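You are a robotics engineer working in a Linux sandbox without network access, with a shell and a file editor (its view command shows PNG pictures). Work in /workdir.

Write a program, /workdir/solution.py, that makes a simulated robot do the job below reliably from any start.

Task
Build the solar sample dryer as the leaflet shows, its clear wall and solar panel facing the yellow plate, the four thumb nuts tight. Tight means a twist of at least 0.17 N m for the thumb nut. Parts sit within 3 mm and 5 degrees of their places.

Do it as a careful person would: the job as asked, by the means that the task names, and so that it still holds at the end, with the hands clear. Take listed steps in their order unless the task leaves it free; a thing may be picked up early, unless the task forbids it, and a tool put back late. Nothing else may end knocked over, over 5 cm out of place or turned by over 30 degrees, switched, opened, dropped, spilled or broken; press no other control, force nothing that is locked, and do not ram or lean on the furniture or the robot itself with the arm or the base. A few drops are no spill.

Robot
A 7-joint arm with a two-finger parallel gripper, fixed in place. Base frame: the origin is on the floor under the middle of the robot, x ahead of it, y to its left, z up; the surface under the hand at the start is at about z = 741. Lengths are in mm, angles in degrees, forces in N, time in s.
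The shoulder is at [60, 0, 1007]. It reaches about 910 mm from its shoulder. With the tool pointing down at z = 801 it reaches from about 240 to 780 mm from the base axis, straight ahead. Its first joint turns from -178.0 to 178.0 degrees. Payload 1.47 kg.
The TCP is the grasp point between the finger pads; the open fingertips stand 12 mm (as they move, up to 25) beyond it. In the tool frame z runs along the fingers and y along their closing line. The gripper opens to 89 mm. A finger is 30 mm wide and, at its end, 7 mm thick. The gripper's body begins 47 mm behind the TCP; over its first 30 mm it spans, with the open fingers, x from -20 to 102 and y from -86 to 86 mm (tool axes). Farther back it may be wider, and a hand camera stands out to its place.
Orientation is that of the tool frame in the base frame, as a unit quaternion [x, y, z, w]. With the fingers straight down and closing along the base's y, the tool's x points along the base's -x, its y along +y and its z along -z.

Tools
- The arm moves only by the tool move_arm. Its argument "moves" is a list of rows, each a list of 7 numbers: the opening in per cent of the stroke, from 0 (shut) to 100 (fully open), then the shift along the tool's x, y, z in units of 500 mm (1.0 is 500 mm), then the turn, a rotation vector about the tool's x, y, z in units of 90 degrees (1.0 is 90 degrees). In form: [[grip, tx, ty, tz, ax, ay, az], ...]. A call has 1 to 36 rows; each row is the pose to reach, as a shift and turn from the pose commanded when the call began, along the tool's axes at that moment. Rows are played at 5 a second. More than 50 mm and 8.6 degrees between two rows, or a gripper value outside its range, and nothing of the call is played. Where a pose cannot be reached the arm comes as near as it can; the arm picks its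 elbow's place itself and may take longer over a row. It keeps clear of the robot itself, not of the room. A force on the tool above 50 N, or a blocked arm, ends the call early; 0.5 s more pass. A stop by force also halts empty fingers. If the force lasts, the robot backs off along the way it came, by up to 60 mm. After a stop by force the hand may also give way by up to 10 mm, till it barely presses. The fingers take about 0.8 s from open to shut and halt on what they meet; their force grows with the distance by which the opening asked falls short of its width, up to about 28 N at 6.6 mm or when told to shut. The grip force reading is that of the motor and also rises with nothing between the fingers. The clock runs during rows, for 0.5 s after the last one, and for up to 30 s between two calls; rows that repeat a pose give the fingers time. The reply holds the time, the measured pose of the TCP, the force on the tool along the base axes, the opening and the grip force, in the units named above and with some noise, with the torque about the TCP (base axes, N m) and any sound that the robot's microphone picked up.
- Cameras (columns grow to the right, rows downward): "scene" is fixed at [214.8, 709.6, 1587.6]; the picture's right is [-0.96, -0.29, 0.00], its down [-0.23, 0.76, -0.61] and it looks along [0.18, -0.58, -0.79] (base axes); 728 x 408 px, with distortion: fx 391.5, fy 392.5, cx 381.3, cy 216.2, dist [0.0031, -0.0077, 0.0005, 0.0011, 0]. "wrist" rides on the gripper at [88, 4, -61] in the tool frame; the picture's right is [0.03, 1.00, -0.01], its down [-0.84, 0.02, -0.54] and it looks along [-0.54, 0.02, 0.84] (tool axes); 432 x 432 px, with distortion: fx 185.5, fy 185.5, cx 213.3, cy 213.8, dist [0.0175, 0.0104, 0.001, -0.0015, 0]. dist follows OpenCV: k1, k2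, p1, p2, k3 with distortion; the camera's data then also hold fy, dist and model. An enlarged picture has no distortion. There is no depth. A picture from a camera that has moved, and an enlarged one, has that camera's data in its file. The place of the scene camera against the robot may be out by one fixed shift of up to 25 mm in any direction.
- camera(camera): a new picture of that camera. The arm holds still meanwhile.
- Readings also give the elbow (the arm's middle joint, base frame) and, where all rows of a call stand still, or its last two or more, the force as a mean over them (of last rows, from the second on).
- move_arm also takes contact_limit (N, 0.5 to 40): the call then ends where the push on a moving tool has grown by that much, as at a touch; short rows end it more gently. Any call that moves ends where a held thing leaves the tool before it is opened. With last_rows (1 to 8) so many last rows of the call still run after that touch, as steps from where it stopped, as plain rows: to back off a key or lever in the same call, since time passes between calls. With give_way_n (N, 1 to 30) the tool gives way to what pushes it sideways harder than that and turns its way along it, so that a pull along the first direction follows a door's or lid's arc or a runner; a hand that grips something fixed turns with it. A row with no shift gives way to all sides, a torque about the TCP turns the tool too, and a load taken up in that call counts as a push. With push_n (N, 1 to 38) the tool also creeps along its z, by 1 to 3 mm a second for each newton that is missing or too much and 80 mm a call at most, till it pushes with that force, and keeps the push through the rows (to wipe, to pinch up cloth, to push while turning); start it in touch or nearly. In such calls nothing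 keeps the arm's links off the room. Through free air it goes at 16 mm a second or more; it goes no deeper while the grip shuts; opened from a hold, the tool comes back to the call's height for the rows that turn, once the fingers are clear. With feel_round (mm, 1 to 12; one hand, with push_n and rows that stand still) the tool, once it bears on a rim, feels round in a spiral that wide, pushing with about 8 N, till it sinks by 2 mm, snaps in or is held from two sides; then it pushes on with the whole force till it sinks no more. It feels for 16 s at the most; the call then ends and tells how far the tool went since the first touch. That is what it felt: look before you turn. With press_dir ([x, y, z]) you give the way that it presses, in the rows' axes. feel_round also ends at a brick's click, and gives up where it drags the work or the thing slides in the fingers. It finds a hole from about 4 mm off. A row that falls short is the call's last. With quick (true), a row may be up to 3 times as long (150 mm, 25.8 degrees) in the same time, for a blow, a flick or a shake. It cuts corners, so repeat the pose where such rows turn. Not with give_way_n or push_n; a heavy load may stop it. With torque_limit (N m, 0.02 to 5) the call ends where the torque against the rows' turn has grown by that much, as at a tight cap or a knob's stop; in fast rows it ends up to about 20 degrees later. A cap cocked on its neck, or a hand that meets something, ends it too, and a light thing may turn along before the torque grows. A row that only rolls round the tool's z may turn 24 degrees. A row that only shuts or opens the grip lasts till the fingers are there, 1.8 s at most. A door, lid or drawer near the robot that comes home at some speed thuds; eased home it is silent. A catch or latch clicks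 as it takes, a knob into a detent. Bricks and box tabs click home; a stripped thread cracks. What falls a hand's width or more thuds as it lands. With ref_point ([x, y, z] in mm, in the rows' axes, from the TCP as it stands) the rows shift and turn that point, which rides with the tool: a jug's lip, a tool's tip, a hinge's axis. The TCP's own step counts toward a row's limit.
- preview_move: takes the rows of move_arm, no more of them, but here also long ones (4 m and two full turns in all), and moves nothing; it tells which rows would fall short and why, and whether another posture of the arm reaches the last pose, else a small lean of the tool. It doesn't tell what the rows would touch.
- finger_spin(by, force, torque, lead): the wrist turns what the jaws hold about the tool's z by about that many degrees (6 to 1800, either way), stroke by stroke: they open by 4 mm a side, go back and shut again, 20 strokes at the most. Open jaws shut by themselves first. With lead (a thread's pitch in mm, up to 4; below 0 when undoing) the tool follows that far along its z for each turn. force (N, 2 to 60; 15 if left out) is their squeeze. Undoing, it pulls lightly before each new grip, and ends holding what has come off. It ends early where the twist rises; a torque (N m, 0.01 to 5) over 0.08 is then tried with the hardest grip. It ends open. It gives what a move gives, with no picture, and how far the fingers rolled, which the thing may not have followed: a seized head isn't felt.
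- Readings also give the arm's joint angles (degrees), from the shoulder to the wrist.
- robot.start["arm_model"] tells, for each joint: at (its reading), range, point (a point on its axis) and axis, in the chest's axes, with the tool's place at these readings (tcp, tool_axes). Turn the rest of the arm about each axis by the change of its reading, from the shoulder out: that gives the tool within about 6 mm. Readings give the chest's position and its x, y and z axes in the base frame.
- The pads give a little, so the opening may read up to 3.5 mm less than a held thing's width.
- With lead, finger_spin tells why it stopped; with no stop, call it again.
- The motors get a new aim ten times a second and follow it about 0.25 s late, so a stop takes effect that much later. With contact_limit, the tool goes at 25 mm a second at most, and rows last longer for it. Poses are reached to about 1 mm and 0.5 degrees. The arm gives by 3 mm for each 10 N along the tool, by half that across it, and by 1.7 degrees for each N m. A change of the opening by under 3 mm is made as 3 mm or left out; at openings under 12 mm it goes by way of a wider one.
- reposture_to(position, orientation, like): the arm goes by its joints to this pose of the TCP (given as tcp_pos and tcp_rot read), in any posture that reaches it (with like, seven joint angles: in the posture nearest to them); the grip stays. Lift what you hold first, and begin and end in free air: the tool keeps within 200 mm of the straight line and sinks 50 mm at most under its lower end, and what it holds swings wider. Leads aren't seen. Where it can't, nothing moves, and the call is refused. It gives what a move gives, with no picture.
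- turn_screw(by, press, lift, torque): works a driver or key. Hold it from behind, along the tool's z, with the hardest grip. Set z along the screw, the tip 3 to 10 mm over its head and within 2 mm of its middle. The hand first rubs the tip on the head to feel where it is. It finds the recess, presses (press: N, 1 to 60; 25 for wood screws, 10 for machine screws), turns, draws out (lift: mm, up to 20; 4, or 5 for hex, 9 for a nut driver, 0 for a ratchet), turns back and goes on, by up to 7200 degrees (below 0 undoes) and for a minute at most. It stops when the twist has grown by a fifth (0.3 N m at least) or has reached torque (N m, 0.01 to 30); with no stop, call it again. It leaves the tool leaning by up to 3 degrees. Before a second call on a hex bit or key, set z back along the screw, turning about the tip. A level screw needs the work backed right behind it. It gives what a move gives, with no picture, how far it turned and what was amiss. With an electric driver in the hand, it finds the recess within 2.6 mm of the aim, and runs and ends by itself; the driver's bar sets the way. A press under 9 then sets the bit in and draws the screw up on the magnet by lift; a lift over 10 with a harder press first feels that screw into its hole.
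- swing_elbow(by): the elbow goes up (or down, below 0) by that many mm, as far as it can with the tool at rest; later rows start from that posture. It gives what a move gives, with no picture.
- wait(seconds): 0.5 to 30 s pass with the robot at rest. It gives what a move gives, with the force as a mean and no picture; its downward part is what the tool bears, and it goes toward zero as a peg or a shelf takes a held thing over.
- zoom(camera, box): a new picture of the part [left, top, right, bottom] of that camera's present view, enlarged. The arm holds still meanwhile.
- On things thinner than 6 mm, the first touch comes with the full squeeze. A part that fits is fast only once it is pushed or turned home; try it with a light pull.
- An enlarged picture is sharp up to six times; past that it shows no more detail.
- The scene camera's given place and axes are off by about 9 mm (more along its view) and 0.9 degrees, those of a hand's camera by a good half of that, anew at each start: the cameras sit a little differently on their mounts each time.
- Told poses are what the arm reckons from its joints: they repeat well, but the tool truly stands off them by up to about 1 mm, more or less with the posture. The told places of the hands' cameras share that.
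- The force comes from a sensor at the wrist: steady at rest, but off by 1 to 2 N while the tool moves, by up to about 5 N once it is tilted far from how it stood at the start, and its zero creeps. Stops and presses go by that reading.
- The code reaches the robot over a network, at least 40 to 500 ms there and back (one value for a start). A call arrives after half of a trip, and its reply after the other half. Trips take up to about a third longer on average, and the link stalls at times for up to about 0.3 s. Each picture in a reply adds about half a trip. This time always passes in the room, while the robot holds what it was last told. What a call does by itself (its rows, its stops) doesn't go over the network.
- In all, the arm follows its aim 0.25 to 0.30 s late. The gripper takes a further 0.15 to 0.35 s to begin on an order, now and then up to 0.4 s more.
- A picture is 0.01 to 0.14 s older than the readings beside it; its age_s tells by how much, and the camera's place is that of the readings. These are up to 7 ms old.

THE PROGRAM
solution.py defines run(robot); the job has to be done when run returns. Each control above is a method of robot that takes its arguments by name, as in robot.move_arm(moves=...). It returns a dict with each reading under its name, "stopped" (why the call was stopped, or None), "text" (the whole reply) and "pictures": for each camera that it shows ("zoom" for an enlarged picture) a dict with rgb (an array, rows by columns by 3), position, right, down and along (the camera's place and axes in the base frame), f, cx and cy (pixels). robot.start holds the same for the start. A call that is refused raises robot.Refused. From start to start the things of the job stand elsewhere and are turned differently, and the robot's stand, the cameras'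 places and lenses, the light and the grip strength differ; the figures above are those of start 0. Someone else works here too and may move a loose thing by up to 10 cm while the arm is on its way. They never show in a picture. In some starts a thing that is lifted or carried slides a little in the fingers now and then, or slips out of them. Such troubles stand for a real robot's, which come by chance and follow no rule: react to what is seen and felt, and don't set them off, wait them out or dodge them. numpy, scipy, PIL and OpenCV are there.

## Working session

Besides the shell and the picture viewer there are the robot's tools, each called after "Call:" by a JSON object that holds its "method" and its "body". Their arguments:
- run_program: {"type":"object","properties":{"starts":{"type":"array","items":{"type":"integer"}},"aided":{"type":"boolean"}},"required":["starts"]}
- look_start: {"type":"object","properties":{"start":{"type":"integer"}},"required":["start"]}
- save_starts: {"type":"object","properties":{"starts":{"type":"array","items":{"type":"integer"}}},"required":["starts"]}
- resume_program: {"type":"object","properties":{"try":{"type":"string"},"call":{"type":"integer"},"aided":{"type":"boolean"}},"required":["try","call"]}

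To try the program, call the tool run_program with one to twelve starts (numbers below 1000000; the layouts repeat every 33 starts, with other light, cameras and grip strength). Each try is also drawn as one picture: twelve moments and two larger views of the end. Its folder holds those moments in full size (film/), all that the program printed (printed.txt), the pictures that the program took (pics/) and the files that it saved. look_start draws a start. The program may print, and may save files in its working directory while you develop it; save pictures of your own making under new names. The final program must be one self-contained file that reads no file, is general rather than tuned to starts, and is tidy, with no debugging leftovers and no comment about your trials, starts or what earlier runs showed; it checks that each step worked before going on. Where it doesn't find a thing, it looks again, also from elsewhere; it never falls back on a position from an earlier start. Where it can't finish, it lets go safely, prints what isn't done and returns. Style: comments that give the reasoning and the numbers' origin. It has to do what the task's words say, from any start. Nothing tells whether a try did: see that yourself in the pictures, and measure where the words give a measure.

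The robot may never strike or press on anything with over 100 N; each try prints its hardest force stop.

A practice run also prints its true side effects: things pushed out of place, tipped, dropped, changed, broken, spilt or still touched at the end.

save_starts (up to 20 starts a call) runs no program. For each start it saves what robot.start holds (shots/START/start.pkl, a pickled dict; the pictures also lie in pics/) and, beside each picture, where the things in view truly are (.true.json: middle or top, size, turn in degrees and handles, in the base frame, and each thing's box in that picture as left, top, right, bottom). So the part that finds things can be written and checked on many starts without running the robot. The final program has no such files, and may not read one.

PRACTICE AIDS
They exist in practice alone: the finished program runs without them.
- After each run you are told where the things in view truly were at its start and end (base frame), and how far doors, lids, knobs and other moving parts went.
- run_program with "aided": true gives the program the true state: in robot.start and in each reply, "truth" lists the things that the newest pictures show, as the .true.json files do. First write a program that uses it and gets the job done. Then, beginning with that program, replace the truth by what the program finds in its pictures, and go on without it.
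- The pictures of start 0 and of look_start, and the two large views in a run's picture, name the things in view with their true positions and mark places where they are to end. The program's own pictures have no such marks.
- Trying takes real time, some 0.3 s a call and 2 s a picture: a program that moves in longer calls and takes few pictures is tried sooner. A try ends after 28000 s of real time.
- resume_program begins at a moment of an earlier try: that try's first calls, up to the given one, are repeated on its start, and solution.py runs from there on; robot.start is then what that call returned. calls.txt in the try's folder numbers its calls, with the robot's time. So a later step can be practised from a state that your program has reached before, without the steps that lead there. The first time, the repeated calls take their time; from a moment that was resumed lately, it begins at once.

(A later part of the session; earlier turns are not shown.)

```bash
cd /workdir && cat src/a_base.py src/b_shape.py src/c_models.py
```

```text
"""Builds the solar sample dryer."""
import copy
import itertools
from collections import namedtuple
from functools import cached_property

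import cv2
import numpy as np
from scipy.optimize import least_squares
from scipy.sparse.csgraph import dijkstra
from scipy.spatial.transform import Rotation

UP = np.array([0.0, 0.0, 1.0])


# ---------------------------------------------------------------------------------------------
# Poses: 4 x 4 matrices, lengths in mm, angles in degrees
# ---------------------------------------------------------------------------------------------

def shift(x=0.0, y=0.0, z=0.0):
    pose = np.eye(4)
    pose[:3, 3] = x, y, z
    return pose


def turn(x=0.0, y=0.0, z=0.0):
    """The pose that turns by this rotation vector."""
    pose = np.eye(4)
    pose[:3, :3] = cv2.Rodrigues(np.radians([float(x), float(y), float(z)]))[0]
    return pose


def inv(pose):
    out = np.eye(4)
    out[:3, :3] = pose[:3, :3].T
    out[:3, 3] = -pose[:3, :3].T @ pose[:3, 3]
    return out


def apply(pose, points):
    return np.asarray(points, float) @ pose[:3, :3].T + pose[:3, 3]


def to_twist(pose):
    """Shift and rotation vector of a pose, as six numbers."""
    return np.r_[pose[:3, 3], Rotation.from_matrix(pose[:3, :3]).as_rotvec(degrees=True)]


def from_twist(six):
    return shift(*six[:3]) @ turn(*six[3:6])


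def from_twists(shifts, turns):
    """Many poses at once."""
    poses = np.tile(np.eye(4), (len(turns), 1, 1))
    poses[:, :3, 3] = shifts
    if len(turns):
        poses[:, :3, :3] = Rotation.from_rotvec(turns, degrees=True).as_matrix()
    return poses


def gap(a, b):
    """Distance and angle between two poses."""
    six = to_twist(inv(a) @ b)
    return np.linalg.norm(six[:3]), np.linalg.norm(six[3:])


def raised(pose, height):
    return shift(z=height) @ pose


def scaled(pose, scale):
    return shift(*pose[:3, 3] * (scale - 1)) @ pose


def unit(v):
    v = np.asarray(v, float)
    return v / (np.linalg.norm(v, axis=-1, keepdims=True) + 1e-12)


def heading(v):
    return np.degrees(np.arctan2(v[1], v[0]))


def dot(a, b):
    return (a * b).sum(-1)


def angle_between(a, b):
    return np.degrees(np.arccos(np.clip(dot(unit(a), unit(b)), -1, 1)))


def turn_onto(a, b):
    """The least turn that takes direction a to direction b."""
    axis = np.cross(a, b)
    if np.linalg.norm(axis) < 1e-9:
        axis = np.cross(a, np.eye(3)[np.abs(a).argmin()])
    return turn(*unit(axis) * angle_between(a, b))


def about(point, motion):
    """The motion, with that point as its pivot."""
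    return shift(*point) @ motion @ shift(*-np.asarray(point, float))


def wrap(angle, period=360.0):
    return (angle + period / 2) % period - period / 2


def pointing_down(point, yaw, lean=0.0):
    """A tool pose with the camera on the side `yaw`; `lean` swings the fingers to that side."""
    return shift(*point) @ turn(z=yaw) @ turn(x=180) @ turn(y=lean)


class Trouble(Exception):
    """A step did not work out. `where` is a place that is worth a fresh look."""

    def __init__(self, what, where=None):
        super().__init__(what)
        self.where = where


# ---------------------------------------------------------------------------------------------
# Solids made of boxes and upright cylinders
# ---------------------------------------------------------------------------------------------

CORNERS = np.array(list(itertools.product((-1.0, 1.0), repeat=3)))
QUARTERS = [(1, 1), (-1, 1), (-1, -1), (1, -1)]


def box(x, y, z, frame=np.eye(4)):
    """A box as (pose, half sizes). A side is a (from, to) pair, or a length about the origin."""
    ends = np.array([sorted(s) if np.ndim(s) else (-s / 2, s / 2) for s in (x, y, z)], float)
    return frame @ shift(*ends.mean(1)), (ends[:, 1] - ends[:, 0]) / 2


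def square_tube(outer, inner, z, frame=np.eye(4)):
    rims = [(s * inner / 2, s * outer / 2) for s in (-1, 1)]
    return [box(r, outer, z, frame) for r in rims] + [box(inner, r, z, frame) for r in rims]


def outline(width, depth, frame):
    """The four sides of a rectangle, each as a pair of points."""
    corners = apply(frame, [(a * width / 2, b * depth / 2, 0) for a, b in QUARTERS])
    return list(zip(corners, np.roll(corners, 1, 0)))


def placed(pose, boxes):
    return [(pose @ frame, half) for frame, half in boxes]


def in_boxes(points, boxes):
    """The points in the axes of each box (box, point, axis), and the boxes' half sizes."""
    frames = np.array([frame for frame, _ in boxes])
    local = (np.atleast_2d(points)[None] - frames[:, None, :3, 3]) @ frames[:, :3, :3]
    return local, np.array([half for _, half in boxes])[:, None]


def box_distances(points, boxes):
    """The distance (box, point) of each point from each box; below zero inside."""
    local, half = in_boxes(points, boxes)
    beyond = np.abs(local) - half
    return np.linalg.norm(np.maximum(beyond, 0), axis=2) + np.minimum(beyond.max(2), 0)


def distances(points, boxes):
    return box_distances(points, boxes).min(0) if boxes else np.full(len(points), np.inf)


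def boxes_near(point, radius, boxes):
    if not boxes:
        return []
    return [b for b, d in zip(boxes, box_distances(point, boxes)[:, 0]) if d < radius]


def hidden(points, eye, boxes):
    """Which points have a box between them and the eye."""
    if not boxes or not len(points):
        return np.zeros(len(points), bool)
    start, half = in_boxes(points, boxes)
    way = in_boxes(eye, boxes)[0] - start + 1e-9
    # Boxes are shrunk a hair so that they don't hide their own edges.
    a, b = (0.03 - half - start) / way, (half - 0.03 - start) / way
    enter, leave = np.minimum(a, b).max(2), np.maximum(a, b).min(2)
    return ((enter < leave) & (leave > 0) & (enter < 1)).any(0)


def skin(boxes, spacing):
    """Points that cover the faces of the boxes, and their middles."""
    points = [[frame[:3, 3] for frame, _ in boxes]]
    for frame, half in boxes:
        ticks = [np.linspace(-1, 1, int(np.ceil(2 * h / spacing)) + 1) for h in half]
        grid = np.stack(np.meshgrid(*ticks), -1).reshape(-1, 3)
        points.append(apply(frame, grid[np.abs(grid).max(1) == 1] * half))
    return np.concatenate(points)


def line_samples(a, b, spacing):
    """Rows of point and direction along a line, keeping off its ends."""
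    a, b = np.asarray(a, float), np.asarray(b, float)
    count = max(6, int(np.linalg.norm(b - a) / spacing + 1.37))  # short edges tell where a part ends
    along = (np.arange(count)[:, None] + 0.5) / count
    return np.c_[a + along * (b - a), np.tile(unit(b - a), (count, 1))]


def circle_samples(x, y, z, radius, spacing):
    count = 4 * max(3, int(1.6 * radius / spacing + 0.37))
    a = (np.arange(count) + 0.5) * 2 * np.pi / count
    c, s = np.cos(a), np.sin(a)
    return np.c_[x + radius * c, y + radius * s, z + 0 * a, -s, c, 0 * a]


class Shape:
    """A solid and the edges that it shows.

    cylinders: (x, y, radius, bottom, top). circles (x, y, z, radius) and lines (pairs of points)
    are the rims of holes and printed marks. filling: boxes that are solid but show no edges.
    """

    def __init__(self, scale, spacing, boxes=(), cylinders=(), circles=(), lines=(), filling=()):
        circles = [*circles, *[(x, y, z, r) for x, y, r, *ends in cylinders for z in ends]]
        runs = [line_samples(a, b, spacing) for a, b in lines] + self.box_edges(list(boxes), spacing)
        self.edges = np.concatenate(runs + [circle_samples(*c, spacing) for c in circles])
        self.edges[:, :3] *= scale
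        self.spacing = spacing
        self.cylinders = np.reshape(cylinders, (-1, 5)) * scale
        # The stretches that a line finder may pick up; it sees a round rim as short chords.
        sides = [(1.5 * run[0, :3] - 0.5 * run[1, :3], 1.5 * run[-1, :3] - 0.5 * run[-2, :3])
                 for run in runs[len(lines):] if len(run) > 2]
        sides += [[(x + 0.97 * r, y + 0.45 * r * s, z) for s in (-1, 1)] for x, y, z, r in circles if r > 10]
        self.sides = np.array(sides) * scale
        # A fan of inscribed boxes stands in for a cylinder as an obstacle.
        cores = [box(1.84 * r, 0.76 * r, ends, shift(x, y) @ turn(z=a))
                 for x, y, r, *ends in cylinders for a in (0, 45, 90, 135)]
        self.boxes = [(scaled(frame, scale), half * scale) for frame, half in [*boxes, *cores, *filling]]
        self.skin = skin(self.boxes, 14)
        self.measure()

    def measure(self):
        self.middle, self.size = (self.skin.min(0) + self.skin.max(0)) / 2, np.ptp(self.skin, axis=0)
        self.radius = np.linalg.norm(self.skin - self.middle, axis=1).max()

    def joined(self, other, pose):
        """This shape with another one standing upright on it at that pose."""
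        both = copy.copy(self)
        edges = np.c_[apply(pose, other.edges[:, :3]), other.edges[:, 3:] @ pose[:3, :3].T]
        x, y, z = pose[:3, 3]
        both.edges = np.r_[self.edges, edges]
        both.sides = np.r_[self.sides, apply(pose, other.sides)]
        both.cylinders = np.r_[self.cylinders, other.cylinders + [x, y, 0, z, z]]
        both.boxes = self.boxes + placed(pose, other.boxes)
        both.skin = np.r_[self.skin, apply(pose, other.skin)]
        both.measure()
        return both

    @staticmethod
    def box_edges(boxes, spacing):
        """Edges of the union: round a true edge, one or three of the four quarters are solid."""
        edges = []
        for (frame, half), axis, (a, b) in itertools.product(boxes, range(3), QUARTERS):
            along, u, v = np.roll(np.eye(3), -axis, 0)
            ends = apply(frame, [(a * u + b * v + s * along) * half for s in (-1, 1)])
            rows = line_samples(*ends, spacing)
            solid = sum(distances(rows[:, :3] + frame[:3, :3] @ (c * u + d * v) * 0.1, boxes) < 0
                        for c, d in QUARTERS)
            edges.append(rows[solid % 2 == 1])
        return edges

    def edges_from(self, eye):
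        """The edges that show from a point in the shape's own axes."""
        edges = [self.edges]
        for x, y, radius, bottom, top in self.cylinders:
            way = eye[:2] - (x, y)
            if np.hypot(*way) > 2 * radius:
                spread = np.arccos(radius / np.hypot(*way))
                for a in np.radians(heading(way)) + np.array([-spread, spread]):
                    side = x + radius * np.cos(a), y + radius * np.sin(a)
                    edges.append(line_samples((*side, bottom), (*side, top), 2 * self.spacing))
        edges = np.concatenate(edges)
        return edges[~hidden(edges[:, :3], eye, self.boxes)]


# ---------------------------------------------------------------------------------------------
# The kit. Sizes are measured from enlarged pictures, for a base 210 mm long; all parts share one
# scale, which is measured on the base. A part's origin is the middle of its foot. The base's
# yellow plate, and the low edge of the solar panel, are on the side of -y.
# ---------------------------------------------------------------------------------------------

RODS = [(85 * a, 65 * b) for a, b in QUARTERS]
POCKET_FLOOR, DECK, EAVES, ROOF_TOP, ROD_TOP = 17, 22, 112, 118, 129  # heights over the bench
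WALL_HEIGHT, LONG_WALL, SHORT_WALL = 88, 153.6, 113.6
SCREEN_HEIGHT, HANDLE_TOP = 38, 34
MAST_Y, MAST_LENGTH = 60, 75  # the mast's socket lies behind the roof's middle
PANEL_BORE = 19.5  # depth of the socket under the panel
PANEL_FACE = shift(z=33) @ turn(x=20) @ shift(z=3)
RACK_SLOTS = [(-54, 120), (-18, 120), (18, 160), (54, 160)]  # place and length
RACK_FLOOR, RACK_TOP = 4, 20
HOLDER_FLOOR, PEG_TOP, PEG_Y = 6, 32, 90  # the holder's origin lies under the mast's place

# Large things come first: once they are known, their edges can't be taken for small ones.
KIT = {"base": 1, "leaflet": 1, "rack": 1, "roof": 1, "screen": 2, "black wall": 1, "clear wall": 1,
       "louvred wall": 2, "holder": 1, "panel": 1, "post": 4, "fan": 1, "nut": 4, "mast": 1}


def make_shapes(scale):
    sides = (-1, 1)
    cell_x, cell_y = 102.4 / 6, 49.0 / 2
    cells = [PANEL_FACE @ shift((i - 2.5) * cell_x, j * cell_y / 2) for i in range(6) for j in sides]
    return {
        "base": Shape(
            scale, 3, [box(209.6, 169.6, (0, DECK)), box(100.3, (-85.4, -79.7), (2, DECK + 0.4))],
            cylinders=[(x, y, 3, DECK, 119) for x, y in RODS],
            circles=[(x, y, ROD_TOP, 2.1) for x, y in RODS],
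            lines=[line for x, y in RODS for line in outline(25.4, 25.4, shift(x, y, DECK))]),
        "post": Shape(
            scale, 2, [box((2.45 * a, 11.93 * a), (2.45 * b, 11.93 * b), (0, 95)) for a, b in QUARTERS],
            circles=[(0, 0, z, 4.6) for z in (0, 95)], filling=[box(13, 13, (0, 95))]),
        "black wall": Shape(scale, 2, [box(LONG_WALL, 3.9, (0, WALL_HEIGHT))]),
        "clear wall": Shape(scale, 2, [box(LONG_WALL, 3.9, (0, WALL_HEIGHT))]),
        "louvred wall": Shape(scale, 2, [box(SHORT_WALL, 3.9, (0, WALL_HEIGHT))]),
        "screen": Shape(
            scale, 3, [box((73 * s, 80.9 * s), 101.8, (0, SCREEN_HEIGHT)) for s in sides]
            + [box(146, (45.1 * s, 50.9 * s), (0, 15.5)) for s in sides]
            + [box(39.6, 11.8, (3, HANDLE_TOP)), box(146, 90.2, (0, 3))]),
        "roof": Shape(
            scale, 3, [box(203.8, 163.8, (0, 6))] + square_tube(52.2, 46, (6, 20))
            + square_tube(20.9, 13, (6, 26), shift(y=MAST_Y)),
            circles=[(x, y, 6, 3.6) for x, y in RODS], lines=outline(36, 36, shift(z=6))),
        "nut": Shape(scale, 1.5, cylinders=[(0, 0, 12.2, 3, 14), (0, 0, 7.3, 0, 3)],
                     circles=[(0, 0, 14, 3.7), (0, 0, 0, 5)]),
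        "fan": Shape(scale, 2, [box(43.8, 43.8, (0, 28))], circles=[(0, 0, z, 19) for z in (0, 28)],
                     lines=[line for a in (0, 90) for line in outline(38, 3.5, turn(z=a))[1::2]]),
        "mast": Shape(
            scale, 2, [box(12, 12, (1.3, MAST_LENGTH - 1.3))], filling=[box(9.8, 9.8, (0, MAST_LENGTH))],
            lines=[line for z in (0, MAST_LENGTH) for line in outline(9.9, 9.9, shift(z=z))]),
        "panel": Shape(
            scale, 3, [box(109.9, 55.9, (-6, 0), PANEL_FACE), box(19, 19, (0, 30))],
            lines=[line for cell in cells for line in outline(cell_x - 0.6, cell_y - 0.6, cell)]),
        "rack": Shape(scale, 4, [box(180, 140, (0, RACK_TOP))],
                      lines=[line for y, length in RACK_SLOTS
                             for line in outline(length, 6, shift(0, y, RACK_TOP))]),
        "leaflet": Shape(scale, 8, [box(420, (6, 306), (-0.5, 0), turn(x=60))],
                         filling=[box(416, (40, 304), (-60, -1), turn(x=60)), box(200, (10, 160), (0, 2))]),
        "holder": Shape(scale, 3, [box(49.6, (-20, 129), (0, HOLDER_FLOOR)),
                                   *square_tube(28, 13.5, (HOLDER_FLOOR, 23)),
                                   box(11.7, 11.7, (HOLDER_FLOOR, PEG_TOP), shift(y=PEG_Y))]),
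    }


def symmetries(name, shape):
    """The turns that leave a thing looking the same."""
    ways = {"post": 4, "fan": 4, "mast": 4, "nut": 12, "screen": 2, "wall": 2}
    kind = name.split()[-1]
    flips = (0, 180) if kind in ("post", "mast", "wall") else (0,)
    return [about(shape.middle, turn(x=flip)) @ turn(z=yaw)
            for flip in flips for yaw in np.arange(0, 360, 360 / ways.get(kind, 1))]


def rests(name, shape):
    """The poses in which a thing lies still on a level floor, the usual one first."""
    tips = {"post": (0, 90), "mast": (0, 90), "wall": (90,), "screen": (0, 90, 180),
            "nut": (0, 90, 180), "fan": (0, 90, 180),
            "panel": (0, -67, 40, 160)}.get(name.split()[-1], (0,))  # from the panel's convex hull
    turns = [turn(x=tip) for tip in tips]
    return [raised(t, -apply(t, shape.skin)[:, 2].min()) if tip else t for t, tip in zip(turns, tips)]


# ---------------------------------------------------------------------------------------------
# The robot's own geometry, from its data sheet and its arm model
# ---------------------------------------------------------------------------------------------

SHOULDER = np.array([60.0, 0.0, 1007.0])
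UPPER_ARM, UPPER_CRANK = 297.7, 10.16  # length, and angle to the axis of joint 3
FOREARM, FORE_CRANK = 351.2, 12.75  # length, and angle to the axis of joint 5
WRIST_ASIDE, WRIST_BEHIND = 76.0, 247.0  # from the TCP to where joints 5 and 6 cross
STROKE = 89.0
ROUGH_BENCH = 741.0  # good to about 10 mm; only aims the first pictures


def fingertip(opening):
    """How far the tips stand beyond the TCP (measured by touch): the fingers swing on arcs."""
    return np.interp(opening, [0, 27, 40, 54, 72, 89], [25.4, 25.4, 24.5, 22.7, 18.8, 12.9])


def hand_boxes(opening, camera):
    """The hand in the tool's axes, the pads' four boxes first. camera: its pose on the tool."""
    tip, inner = fingertip(opening), opening / 2
    fingers = [(30, (inner, inner + 7), (tip - 38, tip - 2.5)),
               (25, (inner, inner + 7), (tip - 5, tip)),  # the corners are rounded
               (20, (inner + 2, inner + 13), (tip - 45, tip - 22)),
               (24, (inner, inner + 22), (tip - 66, tip - 42)),
               (20, (10, inner + 43), (-92, tip - 62))]
    boxes = [box(x, (s * y[0], s * y[1]), z) for x, y, z in fingers for s in (-1, 1)]
    return boxes + [box(42, 104, (-80, -47)), box(76, 108, (-150, -80)), box(84, 84, (-250, -150)),
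                    box((-66, -30), 50, (-140, -80)),  # the cable box on the back of the hand
                    box(30, 30, (-32, -1), camera), box((30, 95), 16, (-140, -85))]


def posture(poses):
    """Joint angles that reach a pose, or many, with the elbow straight up; and the wrist's place."""
    x, y, z, tcp = np.moveaxis(poses[..., :3, :], -1, 0)
    fore = unit((tcp - SHOULDER) * [1, 1, 0])
    for _ in range(7):  # the wrist's place and the forearm's direction depend on each other
        aside = unit(fore - z * dot(fore, z)[..., None])
        wrist = tcp - SHOULDER - WRIST_BEHIND * z - WRIST_ASIDE * aside
        d = np.clip(np.linalg.norm(wrist, axis=-1), 100, UPPER_ARM + FOREARM - 0.01)
        bend = np.degrees(np.arccos((d * d - UPPER_ARM**2 - FOREARM**2) / (2 * UPPER_ARM * FOREARM)))
        lift = np.degrees(np.arccos((UPPER_ARM**2 + d * d - FOREARM**2) / (2 * UPPER_ARM * d)))
        j2, j4 = angle_between(wrist, UP) - lift - UPPER_CRANK, bend + UPPER_CRANK + FORE_CRANK
        out, slope = unit(wrist * [1, 1, 0]), np.radians(j2 + j4)[..., None]
        fore = unit(0.5 * fore + out * np.sin(slope) + UP * np.cos(slope))
    hinge, side = unit(np.cross(fore, z)), np.cross(UP, out)
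    j5 = heading([dot(side, hinge), dot(np.cross(side, hinge), fore)])
    j7 = heading([dot(aside, x), -dot(aside, y)])
    return np.array([heading(wrist.T).T, j2, 0 * j2, j4, j5, angle_between(fore, z), j7]), SHOULDER + wrist


def strain(poses):
    """Zero for a comfortable pose, one at the edge of what the arm can do, more beyond it."""
    (_, j2, _, j4, j5, j6, j7), wrist = posture(poses)
    span = np.linalg.norm(wrist - SHOULDER, axis=-1)
    return np.max([0 * span, (span - 590) / 55, (j4 - 160) / 17, (abs(j7) - 125) / 45,
                   (abs(j5) - 70) / 50, (22 - j6) / 14,
                   (-45 - j2) / 25], 0)  # leaning far back, the elbow nears the camera's pole


def to_polar(pose):
    """Bearing and distance from joint 1, height, the tool's tilt (two numbers) and its roll.

    A straight line in these numbers goes round the robot and never through the roll's end stop.
    """
    offset = pose[:3, 3] - SHOULDER
    local = turn(x=180) @ turn(z=-heading(offset)) @ pose
    tilt = unit(np.cross(UP, local[:3, 2])) * angle_between(UP, local[:3, 2])
    roll = heading((turn(*-tilt) @ local)[:3, 0])
    return np.array([heading(offset), np.hypot(*offset[:2]), pose[2, 3], *tilt[:2], roll])


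def from_polar(six):
    bearing, distance, height, tilt_x, tilt_y, roll = six
    return pointing_down(at_bearing(bearing, distance, height), bearing) @ turn(tilt_x, tilt_y) @ turn(z=roll)


def at_bearing(bearing, distance, height):
    return apply(shift(*SHOULDER[:2]) @ turn(z=bearing), [distance, 0, height])


def bearing_of(point):
    return heading(point - SHOULDER), np.hypot(*(point - SHOULDER)[:2])
```

```bash
cd /workdir && cat src/d_view.py src/e_arm.py src/f_world.py
```

```text
# ---------------------------------------------------------------------------------------------
# Pictures, and fitting a shape's edges to them
# ---------------------------------------------------------------------------------------------

def camera_pose(picture):
    pose = shift(*picture["position"])
    axes = np.column_stack([picture["right"], picture["down"], picture["along"]])
    pose[:3, :3] = Rotation.from_matrix(axes).as_matrix()
    return pose


def sample(image, pixels):
    """Interpolated values at an (n, m, 2) array of pixels; zero outside the picture."""
    return cv2.remap(image, pixels.astype(np.float32), None, cv2.INTER_LINEAR)


def slopes(tones, blur):
    smooth = cv2.GaussianBlur(tones, (0, 0), blur)
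    return cv2.Scharr(smooth, -1, 1, 0, scale=1 / 32), cv2.Scharr(smooth, -1, 0, 1, scale=1 / 32)


def edge_code(tones, blur, floor):
    """Per pixel, cosine and sine of twice the slope's direction, fading out on weak slopes.

    Doubling the angle drops the sign of the contrast, which the light decides. Dividing by the
    neighbourhood's energy thins strong edges and quietens wood grain.
    """
    gx, gy = slopes(tones, blur)
    xx, yy, xy = (gx * gx).sum(2), (gy * gy).sum(2), (gx * gy).sum(2)
    energy = 0.7 * (xx + yy) + 0.6 * cv2.GaussianBlur(xx + yy, (0, 0), 2.5 * blur) + floor**2
    return np.dstack([(xx - yy) / energy, 2 * xy / energy])


def doubled(normals):
    c, s = normals[..., 0], normals[..., 1]
    return np.stack([c * c - s * s, 2 * c * s], -1)


class View:
    """An enlarged, so undistorted, picture. `robot` are the robot's boxes when it was taken."""

    def __init__(self, picture, correction, robot, doubt):
        self.rgb = picture["rgb"]
        self.pose = camera_pose(picture) @ correction
        self.f, self.centre = picture["f"], np.array([picture["cx"], picture["cy"]]) - 0.5
        self.size = np.array(self.rgb.shape[1::-1])
        self.robot = robot
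        self.doubt = doubt  # how far off the camera's place may be, mm
        # On a log scale an edge is as strong in the shade as in the sun.
        self.tones = np.log(self.rgb.astype(np.float32) + 40)
        self.gx, self.gy = slopes(self.tones, 0.9)
        self.grain = float(np.percentile(np.sqrt((self.gx**2 + self.gy**2).sum(2)), 35))
        self.free = np.pad(np.ones(self.size[::-1] - 8, np.float32), 4)  # where edges count

    @property
    def eye(self):
        return self.pose[:3, 3]

    @cached_property
    def fine_code(self):
        return edge_code(self.tones, 1.0, 2.2 * self.grain)

    @cached_property
    def coarse_code(self):
        return edge_code(self.tones, 1.6, 1.5 * self.grain)

    @cached_property
    def strokes(self):
        """The picture's straight edges, each as the two rays through its ends."""
        red, green, _ = cv2.split(self.tones)
        layers = (125 * (self.tones.mean(2) - np.log(40)),
                  cv2.GaussianBlur(128 + 400 * (red - green - np.median(red - green)), (0, 0), 1))
        finder = cv2.createLineSegmentDetector(quant=1.2)
        found = [finder.detect(np.clip(layer, 0, 255).astype(np.uint8))[0] for layer in layers]
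        ends = np.concatenate([np.zeros((0, 2, 2))] + [f.reshape(-1, 2, 2) for f in found if f is not None])
        ends = ends[np.linalg.norm(ends[:, 0] - ends[:, 1], axis=1) > 5]
        return unit(np.insert((ends - self.centre) / self.f, 2, 1, axis=2)) @ self.pose[:3, :3].T

    def match(self, points, directions, code):
        """How well edges (sets of points and directions in the camera's axes) lie on those of the
        picture, and the weight of each: its length as seen, or nothing where edges don't count."""
        pixels = self.pixels(points)
        seen = directions[..., :2] - points[..., :2] * (directions[..., 2:] / np.maximum(points[..., 2:], 1))
        length = np.hypot(seen[..., 0], seen[..., 1]) + 1e-6
        match = -sample(code, pixels) * doubled(seen / length[..., None])
        return match[..., 0] + match[..., 1], length * sample(self.free, pixels)

    def without(self, shape, pose, others):
        """This view, with the edges of that shape no longer counting."""
        _, pixels, normals = self.edges(shape, pose, others)
        view = copy.copy(self)
        view.free = self.free.copy()
        runs = normals[:, ::-1] * [0.5, -0.5] * shape.spacing * self.pixels_per_mm(apply(pose, shape.middle))
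        cv2.polylines(view.free, np.rint(np.stack([pixels - runs, pixels + runs], 1)).astype(np.int32), False, 0, 2)
        return view

    def pixels(self, local):
        return self.centre + self.f * local[..., :2] / np.maximum(local[..., 2:], 1)

    def project(self, points):
        return self.pixels(apply(inv(self.pose), points))

    def shows(self, points, boxes=()):
        pixels = self.project(points)
        inside = np.all((pixels > 3) & (pixels < self.size - 4), axis=1)
        inside[inside] = ~hidden(points[inside], self.eye, [*self.robot, *boxes])
        return inside

    def colours(self, points, boxes=()):
        """The colours of those of the points that show."""
        columns, rows = np.rint(self.project(points[self.shows(points, boxes)])).astype(int).T
        return self.rgb[rows, columns].astype(float)

    def edges(self, shape, pose, others):
        """The shape's edge points that show (in its own axes), their pixels and pixel normals."""
        edges = shape.edges_from(apply(np.linalg.inv(pose), self.eye))
        edges = edges[self.shows(apply(pose, edges[:, :3]), others)]
        pixels = self.project(apply(pose, edges[:, :3]))
        ahead = self.project(apply(pose, edges[:, :3] + 0.1 * edges[:, 3:]))
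        return edges[:, :3], pixels, unit(ahead - pixels)[:, ::-1] * [1, -1]

    def nearest_edges(self, pixels, normals, reach):
        """For each pixel, how far along its normal the likeliest edge lies, and how clear it is."""
        steps = np.arange(-np.ceil(reach) - 0.5, np.ceil(reach) + 1, 0.5)
        track = pixels[:, None] + steps[:, None] * normals[:, None]
        gx, gy = (cv2.remap(g, track.astype(np.float32), None, cv2.INTER_CUBIC)
                  for g in (self.gx, self.gy))
        nx, ny = normals[:, None, :1], normals[:, None, 1:]
        across, along = ((gx * nx + gy * ny)**2).sum(2), ((gx * ny - gy * nx)**2).sum(2)
        # A faint ripple beside a strong edge is the camera's sharpening.
        rival = cv2.dilate(across, np.ones((1, 13)))
        clear = (across / (across + 6 * along + 0.03 * rival + (2.5 * self.grain)**2))[:, 1:-1]
        before, here, after = across[:, :-2], across[:, 1:-1], across[:, 2:]
        clear = clear * ((here > before) & (here >= after) & (clear > 0.3))
        best = (clear * np.exp(-1.5 * (steps[1:-1] / reach)**2)).argmax(1)
        rows = np.arange(len(pixels))
        a, b, c = (np.sqrt(v[rows, best]) for v in (before, here, after))
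        between = np.clip((a - c) / (2 * (a - 2 * b + c) - 1e-12), -1, 1)
        return steps[1:-1][best] + 0.5 * between, clear[rows, best]

    def pixels_per_mm(self, point):
        return self.f / max(apply(inv(self.pose), point)[2], 20)


def fit_edges(shape, views, place, spread, others, reaches=(1.5, 1.0, 0.6, 0.4)):
    """Finds the numbers x for which the shape at place(x, view) lies on the pictures' edges.

    spread: how far each number is expected to be from zero. reaches: how far (mm) each round
    looks for edges. Each camera may also shift by its doubt. Returns x and the share of the
    expected edges that were found.
    """
    count = len(spread)
    spread = np.r_[spread, np.repeat([view.doubt for view in views], 3)]
    x, share = np.zeros(len(spread)), 0.0  # in units of the spread

    def pose_in(x, k):
        x = x * spread
        return shift(*x[count + 3 * k:count + 3 * k + 3]) @ place(x[:count], views[k])

    for reach in reaches:
        found = []
        for k, view in enumerate(views):
            pose = pose_in(x, k)
            points, pixels, normals = view.edges(shape, pose, others)
            if len(points) < 8:
                continue
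            scale = view.pixels_per_mm(apply(pose, points.mean(0)))
            window = max(1.5, reach * scale)
            offset, clear = view.nearest_edges(pixels, normals, window)
            slope = np.zeros((len(points), len(x)))
            for i in [*range(count), *range(count + 3 * k, count + 3 * k + 3)]:
                nudged = view.project(apply(pose_in(x + 0.01 * np.eye(len(x))[i], k), points))
                slope[:, i] = ((nudged - pixels) * normals).sum(1) / 0.01
            # Errors of neighbouring points go together, so each counts as a rather rough reading.
            noise = np.hypot(0.8, 0.3 * scale)
            found.append(np.c_[offset, clear, np.tile([window, noise], (len(points), 1)), slope])
        if not found:
            break
        found = np.concatenate(found)
        (offset, clear, window, noise), slope = found[:, :4].T, found[:, 4:]
        step = np.zeros(len(x))
        for tolerance in (2.0, 1.0, 0.5, 0.35):
            miss = (offset - slope @ step) / window
            weight = clear / (1 + (miss / tolerance)**2)**2 / noise**2
            step = np.linalg.solve(slope.T * weight @ slope + np.eye(len(x)),
                                   slope.T @ (weight * offset) - x)
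        x += step
        share = float(np.mean(clear * (np.abs(offset - slope @ step) < 0.8 * window)))
    return (x * spread)[:count], share


Agreement = namedtuple("Agreement", "match sights evidence")


def agreement(shape, pose, views, others):
    """How well the shape's edges lie on those of the pictures (0 is chance, about 0.7 a clear
    sight), how much of the shape shows, counted in whole sights, and how much edge it explains."""
    total, weight, sights = np.zeros(3), np.full(3, 1e-6), 0.0
    for view in views:
        edges = shape.edges_from(apply(inv(pose), view.eye))
        shown = view.shows(apply(pose, edges[:, :3]), others)
        if shown.any():
            seen, edges = inv(view.pose) @ pose, edges[None, shown]
            match, length = view.match(apply(seen, edges[..., :3]), edges[..., 3:] @ seen[:3, :3].T, view.fine_code)
            axis = np.abs(edges[0, :, 3:]).argmax(1)
            total += np.bincount(axis, (match * length)[0], 3)
            weight += np.bincount(axis, length[0], 3)
            sights += np.count_nonzero(length) / len(shown)
    # The three axes count nearly alike; else any long line would pass for a long part.
    match = np.average(total / weight, weights=weight / (weight + 20 * sights + 1))
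    return Agreement(match, sights, total.sum() - 0.25 * weight.sum())


def best_of(shape, views, poses, nominal, others, coarseness):
    """The pose, of many near the nominal one, whose edges best match the pictures."""
    poses, total = np.asarray(poses, np.float32), np.zeros(len(poses))
    for view in views:
        points, _, normals = view.edges(shape, nominal, others)
        if len(points) < 8:
            continue
        every = len(points) // 160 + 1
        blur = max(0.9, 0.4 * coarseness * view.pixels_per_mm(apply(nominal, points.mean(0))))
        code = edge_code(view.tones, blur, 2.2 * view.grain / blur)
        seen = inv(view.pose).astype(np.float32) @ poses
        local = points[::every].astype(np.float32) @ seen[:, :3, :3].transpose(0, 2, 1)
        match = sample(code, view.pixels(local + seen[:, None, :3, 3])) * doubled(normals[::every])
        total += every * match.sum((1, 2))
    return poses[total.argmax()].astype(float) if total.max() > 0 else nominal


def variations(pose, frame, *ticks):
    """The pose moved by every combination of six lists of shifts and turns in that frame."""
    twists = np.array(list(itertools.product(*ticks)), float)
    return frame @ from_twists(twists[:, :3], twists[:, 3:]) @ (inv(frame) @ pose)


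def ticks(limit, step):
    count = int(round(limit / step))
    return np.arange(-count, count + 1) * step


# ---------------------------------------------------------------------------------------------
# Moving the arm and taking pictures
# ---------------------------------------------------------------------------------------------

ROW_UNITS = np.array([500, 500, 500, 90, 90, 90])


def straight(start, goal, step=40.0):
    """Poses along a straight line, a row apart, without the start."""
    six = to_twist(inv(start) @ goal)
    count = int(max(np.linalg.norm(six[:3]) / step, np.linalg.norm(six[3:]) / 7.5)) + 1
    return [start @ from_twist(six * k / count) for k in range(1, count + 1)]


def round_robot(start, goal):
    """Poses along a way that sweeps round the robot, a row apart, without the start."""
    a, b = to_polar(start), to_polar(goal)
    probes = [from_polar(a + (b - a) * k / 8) for k in range(9)]
    count = int(8 * np.max(np.array([gap(p, q) for p, q in zip(probes, probes[1:])]) / [42, 7])) + 1
    return [from_polar(a + (b - a) * k / count) for k in range(1, count + 1)]


def eased(pose, height):
    """The pose lifted to that height, and drawn in or out as far as the arm's reach demands."""
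    if height <= pose[2, 3]:
        return pose
    outward = unit((pose[:3, 3] - SHOULDER) * [1, 1, 0])
    shifts = np.outer(sorted(ticks(240, 3), key=abs), outward) + (height - pose[2, 3]) * UP
    poses = from_twists(shifts, 0 * shifts) @ pose
    return poses[(strain(poses) < max(1.0, strain(pose) + 0.02)).argmax()]


def withdrawn(pose, distance):
    """A tool pose moved upward in the plane of its pads, so that they slide along a part."""
    closing = pose[:3, 1]
    return shift(*distance * unit(UP - closing * closing[2])) @ pose


class Arm:
    """Rows count from the commanded pose, which no reading gives, so it is tracked as `aim`."""

    def __init__(self, robot):
        self.robot = robot
        self.note(robot.start)
        self.aim, self.opening = self.pose, STROKE

    def note(self, reply):
        self.reply = reply
        self.pose = shift(*reply["tcp_pos"])
        self.pose[:3, :3] = Rotation.from_quat(reply["tcp_rot"]).as_matrix()
        self.joints, self.elbow = np.array(reply["joint angles"]), np.array(reply["elbow"])
        self.force = np.array(reply.get("mean force") or reply["contact_force"])
        self.torque, self.width = np.array(reply["ft_torque"]), reply["gripper_width"]
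        return reply

    def play(self, poses, **options):
        """Plays poses as rows, and tells whether the hand got to the last one."""
        if "quick" not in options:
            poses = [p for a, b in zip([self.aim] + poses, poses) for p in straight(a, b, 48)]
        for first in range(0, len(poses), 20):  # keeps a call's turn well under half a turn
            part = poses[first:first + 20]
            rows = [[100 * self.opening / STROKE, *to_twist(inv(self.aim) @ p) / ROW_UNITS] for p in part]
            reply = self.note(self.robot.move_arm(moves=np.array(rows).tolist(), **options))
            if reply["stopped"] or max(np.divide(gap(part[-1], self.pose), (8, 3))) > 1:
                if "as much as was asked" not in (reply["stopped"] or ""): log("stopped", reply["stopped"], np.round(gap(part[-1], self.pose), 1), self.force, "" if reply["stopped"] else reply["text"])  #DBG
                # The command is left as far along the rows as the hand got.
                way = [p for a, b in zip([self.aim] + part, part) if gap(a, self.pose)[0] < 60
                       for p in [a] + straight(a, b, 0.3)]
                self.aim = min(way, key=lambda p: sum(gap(p, self.pose)), default=self.pose)
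                if sum(gap(self.aim, self.pose)) > 3:
                    self.aim = self.pose
                return False
            self.aim = part[-1]
        return True

    def line(self, goal, step=40.0, **options):
        return self.play(straight(self.aim, goal, step), **options)

    def rest(self, rows=2):
        self.play([self.aim] * rows)

    def set_opening(self, opening):
        self.opening = float(np.clip(opening, 0, STROKE))
        self.rest(3)

    def reposture(self, goal):
        """Goes to the pose with the elbow up, the posture that posture() reckons with."""
        self.note(self.robot.reposture_to(
            position=goal[:3, 3].tolist(), like=posture(goal)[0].tolist(),
            orientation=Rotation.from_matrix(goal[:3, :3]).as_quat().tolist()))
        self.aim = goal if gap(goal, self.pose)[0] < 2 else self.pose

    def link_boxes(self):
        """Generous boxes round the links, to tell what they hide from the scene camera."""
        flange = apply(self.pose, [0, 0, -WRIST_BEHIND])
        boxes = []
        for a, b in ((SHOULDER - 300 * UP, SHOULDER), (SHOULDER, self.elbow), (self.elbow, flange)):
            frame = shift(*a) @ turn(*unit(np.cross(UP, b - a)) * angle_between(UP, b - a))
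            boxes.append(box(130, 130, (-60, np.linalg.norm(b - a) + 50), frame))
        return boxes


class Cameras:
    def __init__(self, robot, arm):
        self.robot, self.arm = robot, arm
        self.lenses = robot.start["pictures"]
        self.mounts = [inv(arm.pose) @ camera_pose(self.lenses["wrist"])]
        self.mount = self.mounts[0]
        self.correction = {"wrist": np.eye(4), "scene": np.eye(4)}

    def hand(self, opening):
        return hand_boxes(opening, self.mount @ self.correction["wrist"])

    def view(self, camera, points, margin=0.0):
        """An enlarged picture that holds the points, and `margin` mm round them, as far as it can."""
        lens, arm = self.lenses[camera], self.arm
        pose = arm.pose @ self.mount if camera == "wrist" else camera_pose(lens)
        local = apply(inv(pose @ self.correction[camera]), np.atleast_2d(points))
        depth, size = np.maximum(local[:, 2:], 20), np.array(lens["rgb"].shape[1::-1])
        low = np.clip([lens["cx"], lens["cy"]] + lens["f"] * ((local[:, :2] - margin) / depth).min(0), 0, size)
        high = np.clip([lens["cx"], lens["cy"]] + lens["f"] * ((local[:, :2] + margin) / depth).max(0), 0, size)
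        half = size / 2 * np.clip(((high - low) / size).max(), 1 / 6, 0.99)  # sharp up to six times
        middle = np.clip((low + high) / 2, half + 0.1, size - half - 0.1)
        reply = self.robot.zoom(camera=camera, box=np.r_[middle - half, middle + half].tolist())
        note_truth(reply)  #DBG
        picture, tool = reply["pictures"]["zoom"], arm.pose
        if camera == "wrist":
            # The camera's pose is told with more digits than the tool's; rounding averages out.
            self.mounts.append(inv(arm.pose) @ camera_pose(picture))
            first = self.mounts[0]
            self.mount = first @ from_twist(np.mean([to_twist(inv(first) @ m) for m in self.mounts[:40]], 0))
            tool = arm.pose = camera_pose(picture) @ inv(self.mount)
        robot = placed(tool, self.hand(arm.width)) + (arm.link_boxes() if camera == "scene" else [])
        # The scene camera sees the hand's true place, which is up to a millimetre off the told one.
        return View(picture, self.correction[camera], robot, 0.15 if camera == "wrist" else 0.7)
# ---------------------------------------------------------------------------------------------
# What stands where
# ---------------------------------------------------------------------------------------------

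class Thing:
    def __init__(self, name, shape, pose):
        self.name, self.shape, self.pose = name, shape, pose

    @property
    def boxes(self):
        return placed(self.pose, self.shape.boxes)

    @property
    def skin(self):
        return apply(self.pose, self.shape.skin)

    @property
    def middle(self):
        return apply(self.pose, self.shape.middle)

    def off(self, pose):
        """How far, in mm and degrees, the thing is from lying as it would at that pose."""
        angle = min(gap(pose, self.pose @ s)[1] for s in symmetries(self.name, self.shape))
        return (np.linalg.norm(self.middle - apply(pose, self.shape.middle)),
                angle_between(pose[:3, 2], self.pose[:3, 2]) if self.name == "nut" else angle)


class Body:
    """What moves with the tool, in the tool's axes: the hand and perhaps a part."""

    def __init__(self, boxes):
        self.boxes, self.skin = boxes, skin(boxes, 16)


class World:
    AMPLE = 30.0  # more room than this is never asked for

    def __init__(self):
        self.things, self.wanted = [], dict(KIT)
        self.set_sizes(0.96, ROUGH_BENCH)

    def set_sizes(self, scale, bench):
        self.scale, self.bench, self.shapes = scale, bench, make_shapes(scale)

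    def named(self, *names):
        return [thing for thing in self.things if thing.name in names]

    def besides(self, thing):
        return [other for other in self.things if other is not thing]

    def missing(self):
        return [name for name, count in self.wanted.items() if len(self.named(name)) < count]

    @property
    def dryer(self):
        """The base, with all that has been built on it."""
        return self.named("base")[0]

    def join(self, thing, seat):
        self.things.remove(thing)
        self.wanted[thing.name] -= 1
        self.dryer.shape = self.shapes["base"] = self.dryer.shape.joined(thing.shape, seat)

    def round_about(self, thing):
        """The boxes of the other things that are near enough to hide some of this one."""
        return [b for other in self.besides(thing)
                if np.linalg.norm(other.middle - thing.middle) < other.shape.radius + thing.shape.radius + 80
                for b in other.boxes]

    def room(self, body, pose, things):
        """The least distance of the body at that pose from the bench and those things."""
        points = apply(pose, body.skin)
        room = min(self.AMPLE, points[:, 2].min() - self.bench)
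        for thing in things:
            shape, local = thing.shape, apply(inv(thing.pose), points)
            near = local[(np.abs(local - shape.middle) < shape.size / 2 + max(room, 0) + 10).all(1)]
            if len(near):
                room = min(room, distances(near, shape.boxes).min(),
                           distances(apply(inv(pose) @ thing.pose, shape.skin), body.boxes).min())
        return room

    def floors(self):
        """The level faces that are wide enough to lie on, each as its middle and radius."""
        return [(self.bench * UP, np.inf)] + [
            (apply(frame, half * UP), np.hypot(*half[:2])) for thing in self.things if thing.name != "fan"
            for frame, half in thing.boxes if frame[2, 2] > 0.999 and min(half[:2]) > 20]

    def at_rest(self, thing):
        """The thing's pose made exact, if it lies level on a floor within what a fit can tell."""
        shape = thing.shape
        ups = np.array([(rest @ s)[2] for rest in rests(thing.name, shape) for s in symmetries(thing.name, shape)])
        angles = angle_between(ups[:, :3], thing.pose[2, :3])
        up = ups[angles.argmin()]
        pose = thing.pose @ about(shape.middle, turn_onto(up[:3], thing.pose[2, :3]))
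        above = min((pose[2, 3] - up[3] - middle[2] for middle, radius in self.floors()
                     if np.hypot(*(thing.middle - middle)[:2]) < radius), key=abs)
        if thing.name == "base" or (angles.min() < np.degrees(2 / shape.radius) and abs(above) < 2.5):
            return raised(pose, -above)
        return None

    def agreement(self, thing, views):
        return agreement(thing.shape, thing.pose, views, self.round_about(thing))

    def fit(self, thing, views, spread, reaches=(1.5, 1.0, 0.6, 0.4)):
        def place(x, _):
            return about(thing.middle, from_twist(x)) @ thing.pose

        x, _ = fit_edges(thing.shape, views, place, spread, self.round_about(thing), reaches)
        thing.pose = place(x, None)

    def refit(self, thing, views, reach=0.0, swing=0.0):
        """Fits a thing anew, searching `reach` mm and `swing` degrees round its pose."""
        if reach:
            step = max(1.0, reach / 12)
            shifts, turns = ticks(reach, step), ticks(swing, np.degrees(step / np.hypot(*thing.shape.size[:2] / 2)))
            poses = variations(thing.pose, shift(*thing.middle), shifts, shifts, [0], [0], [0], turns)
            thing.pose = best_of(thing.shape, views, poses, thing.pose, self.round_about(thing), step)
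        if thing.name not in ("base", "rack"):
            self.fit(thing, views, (3, 3, 2, 3, 3, 3), (2.5, 1.5, 1.0, 0.6))
        level = self.at_rest(thing)
        if level is not None:
            thing.pose = level
            self.fit(thing, views, (2, 2, 0.3, 0.05, 0.05, 2))
        return self.agreement(thing, views)
```

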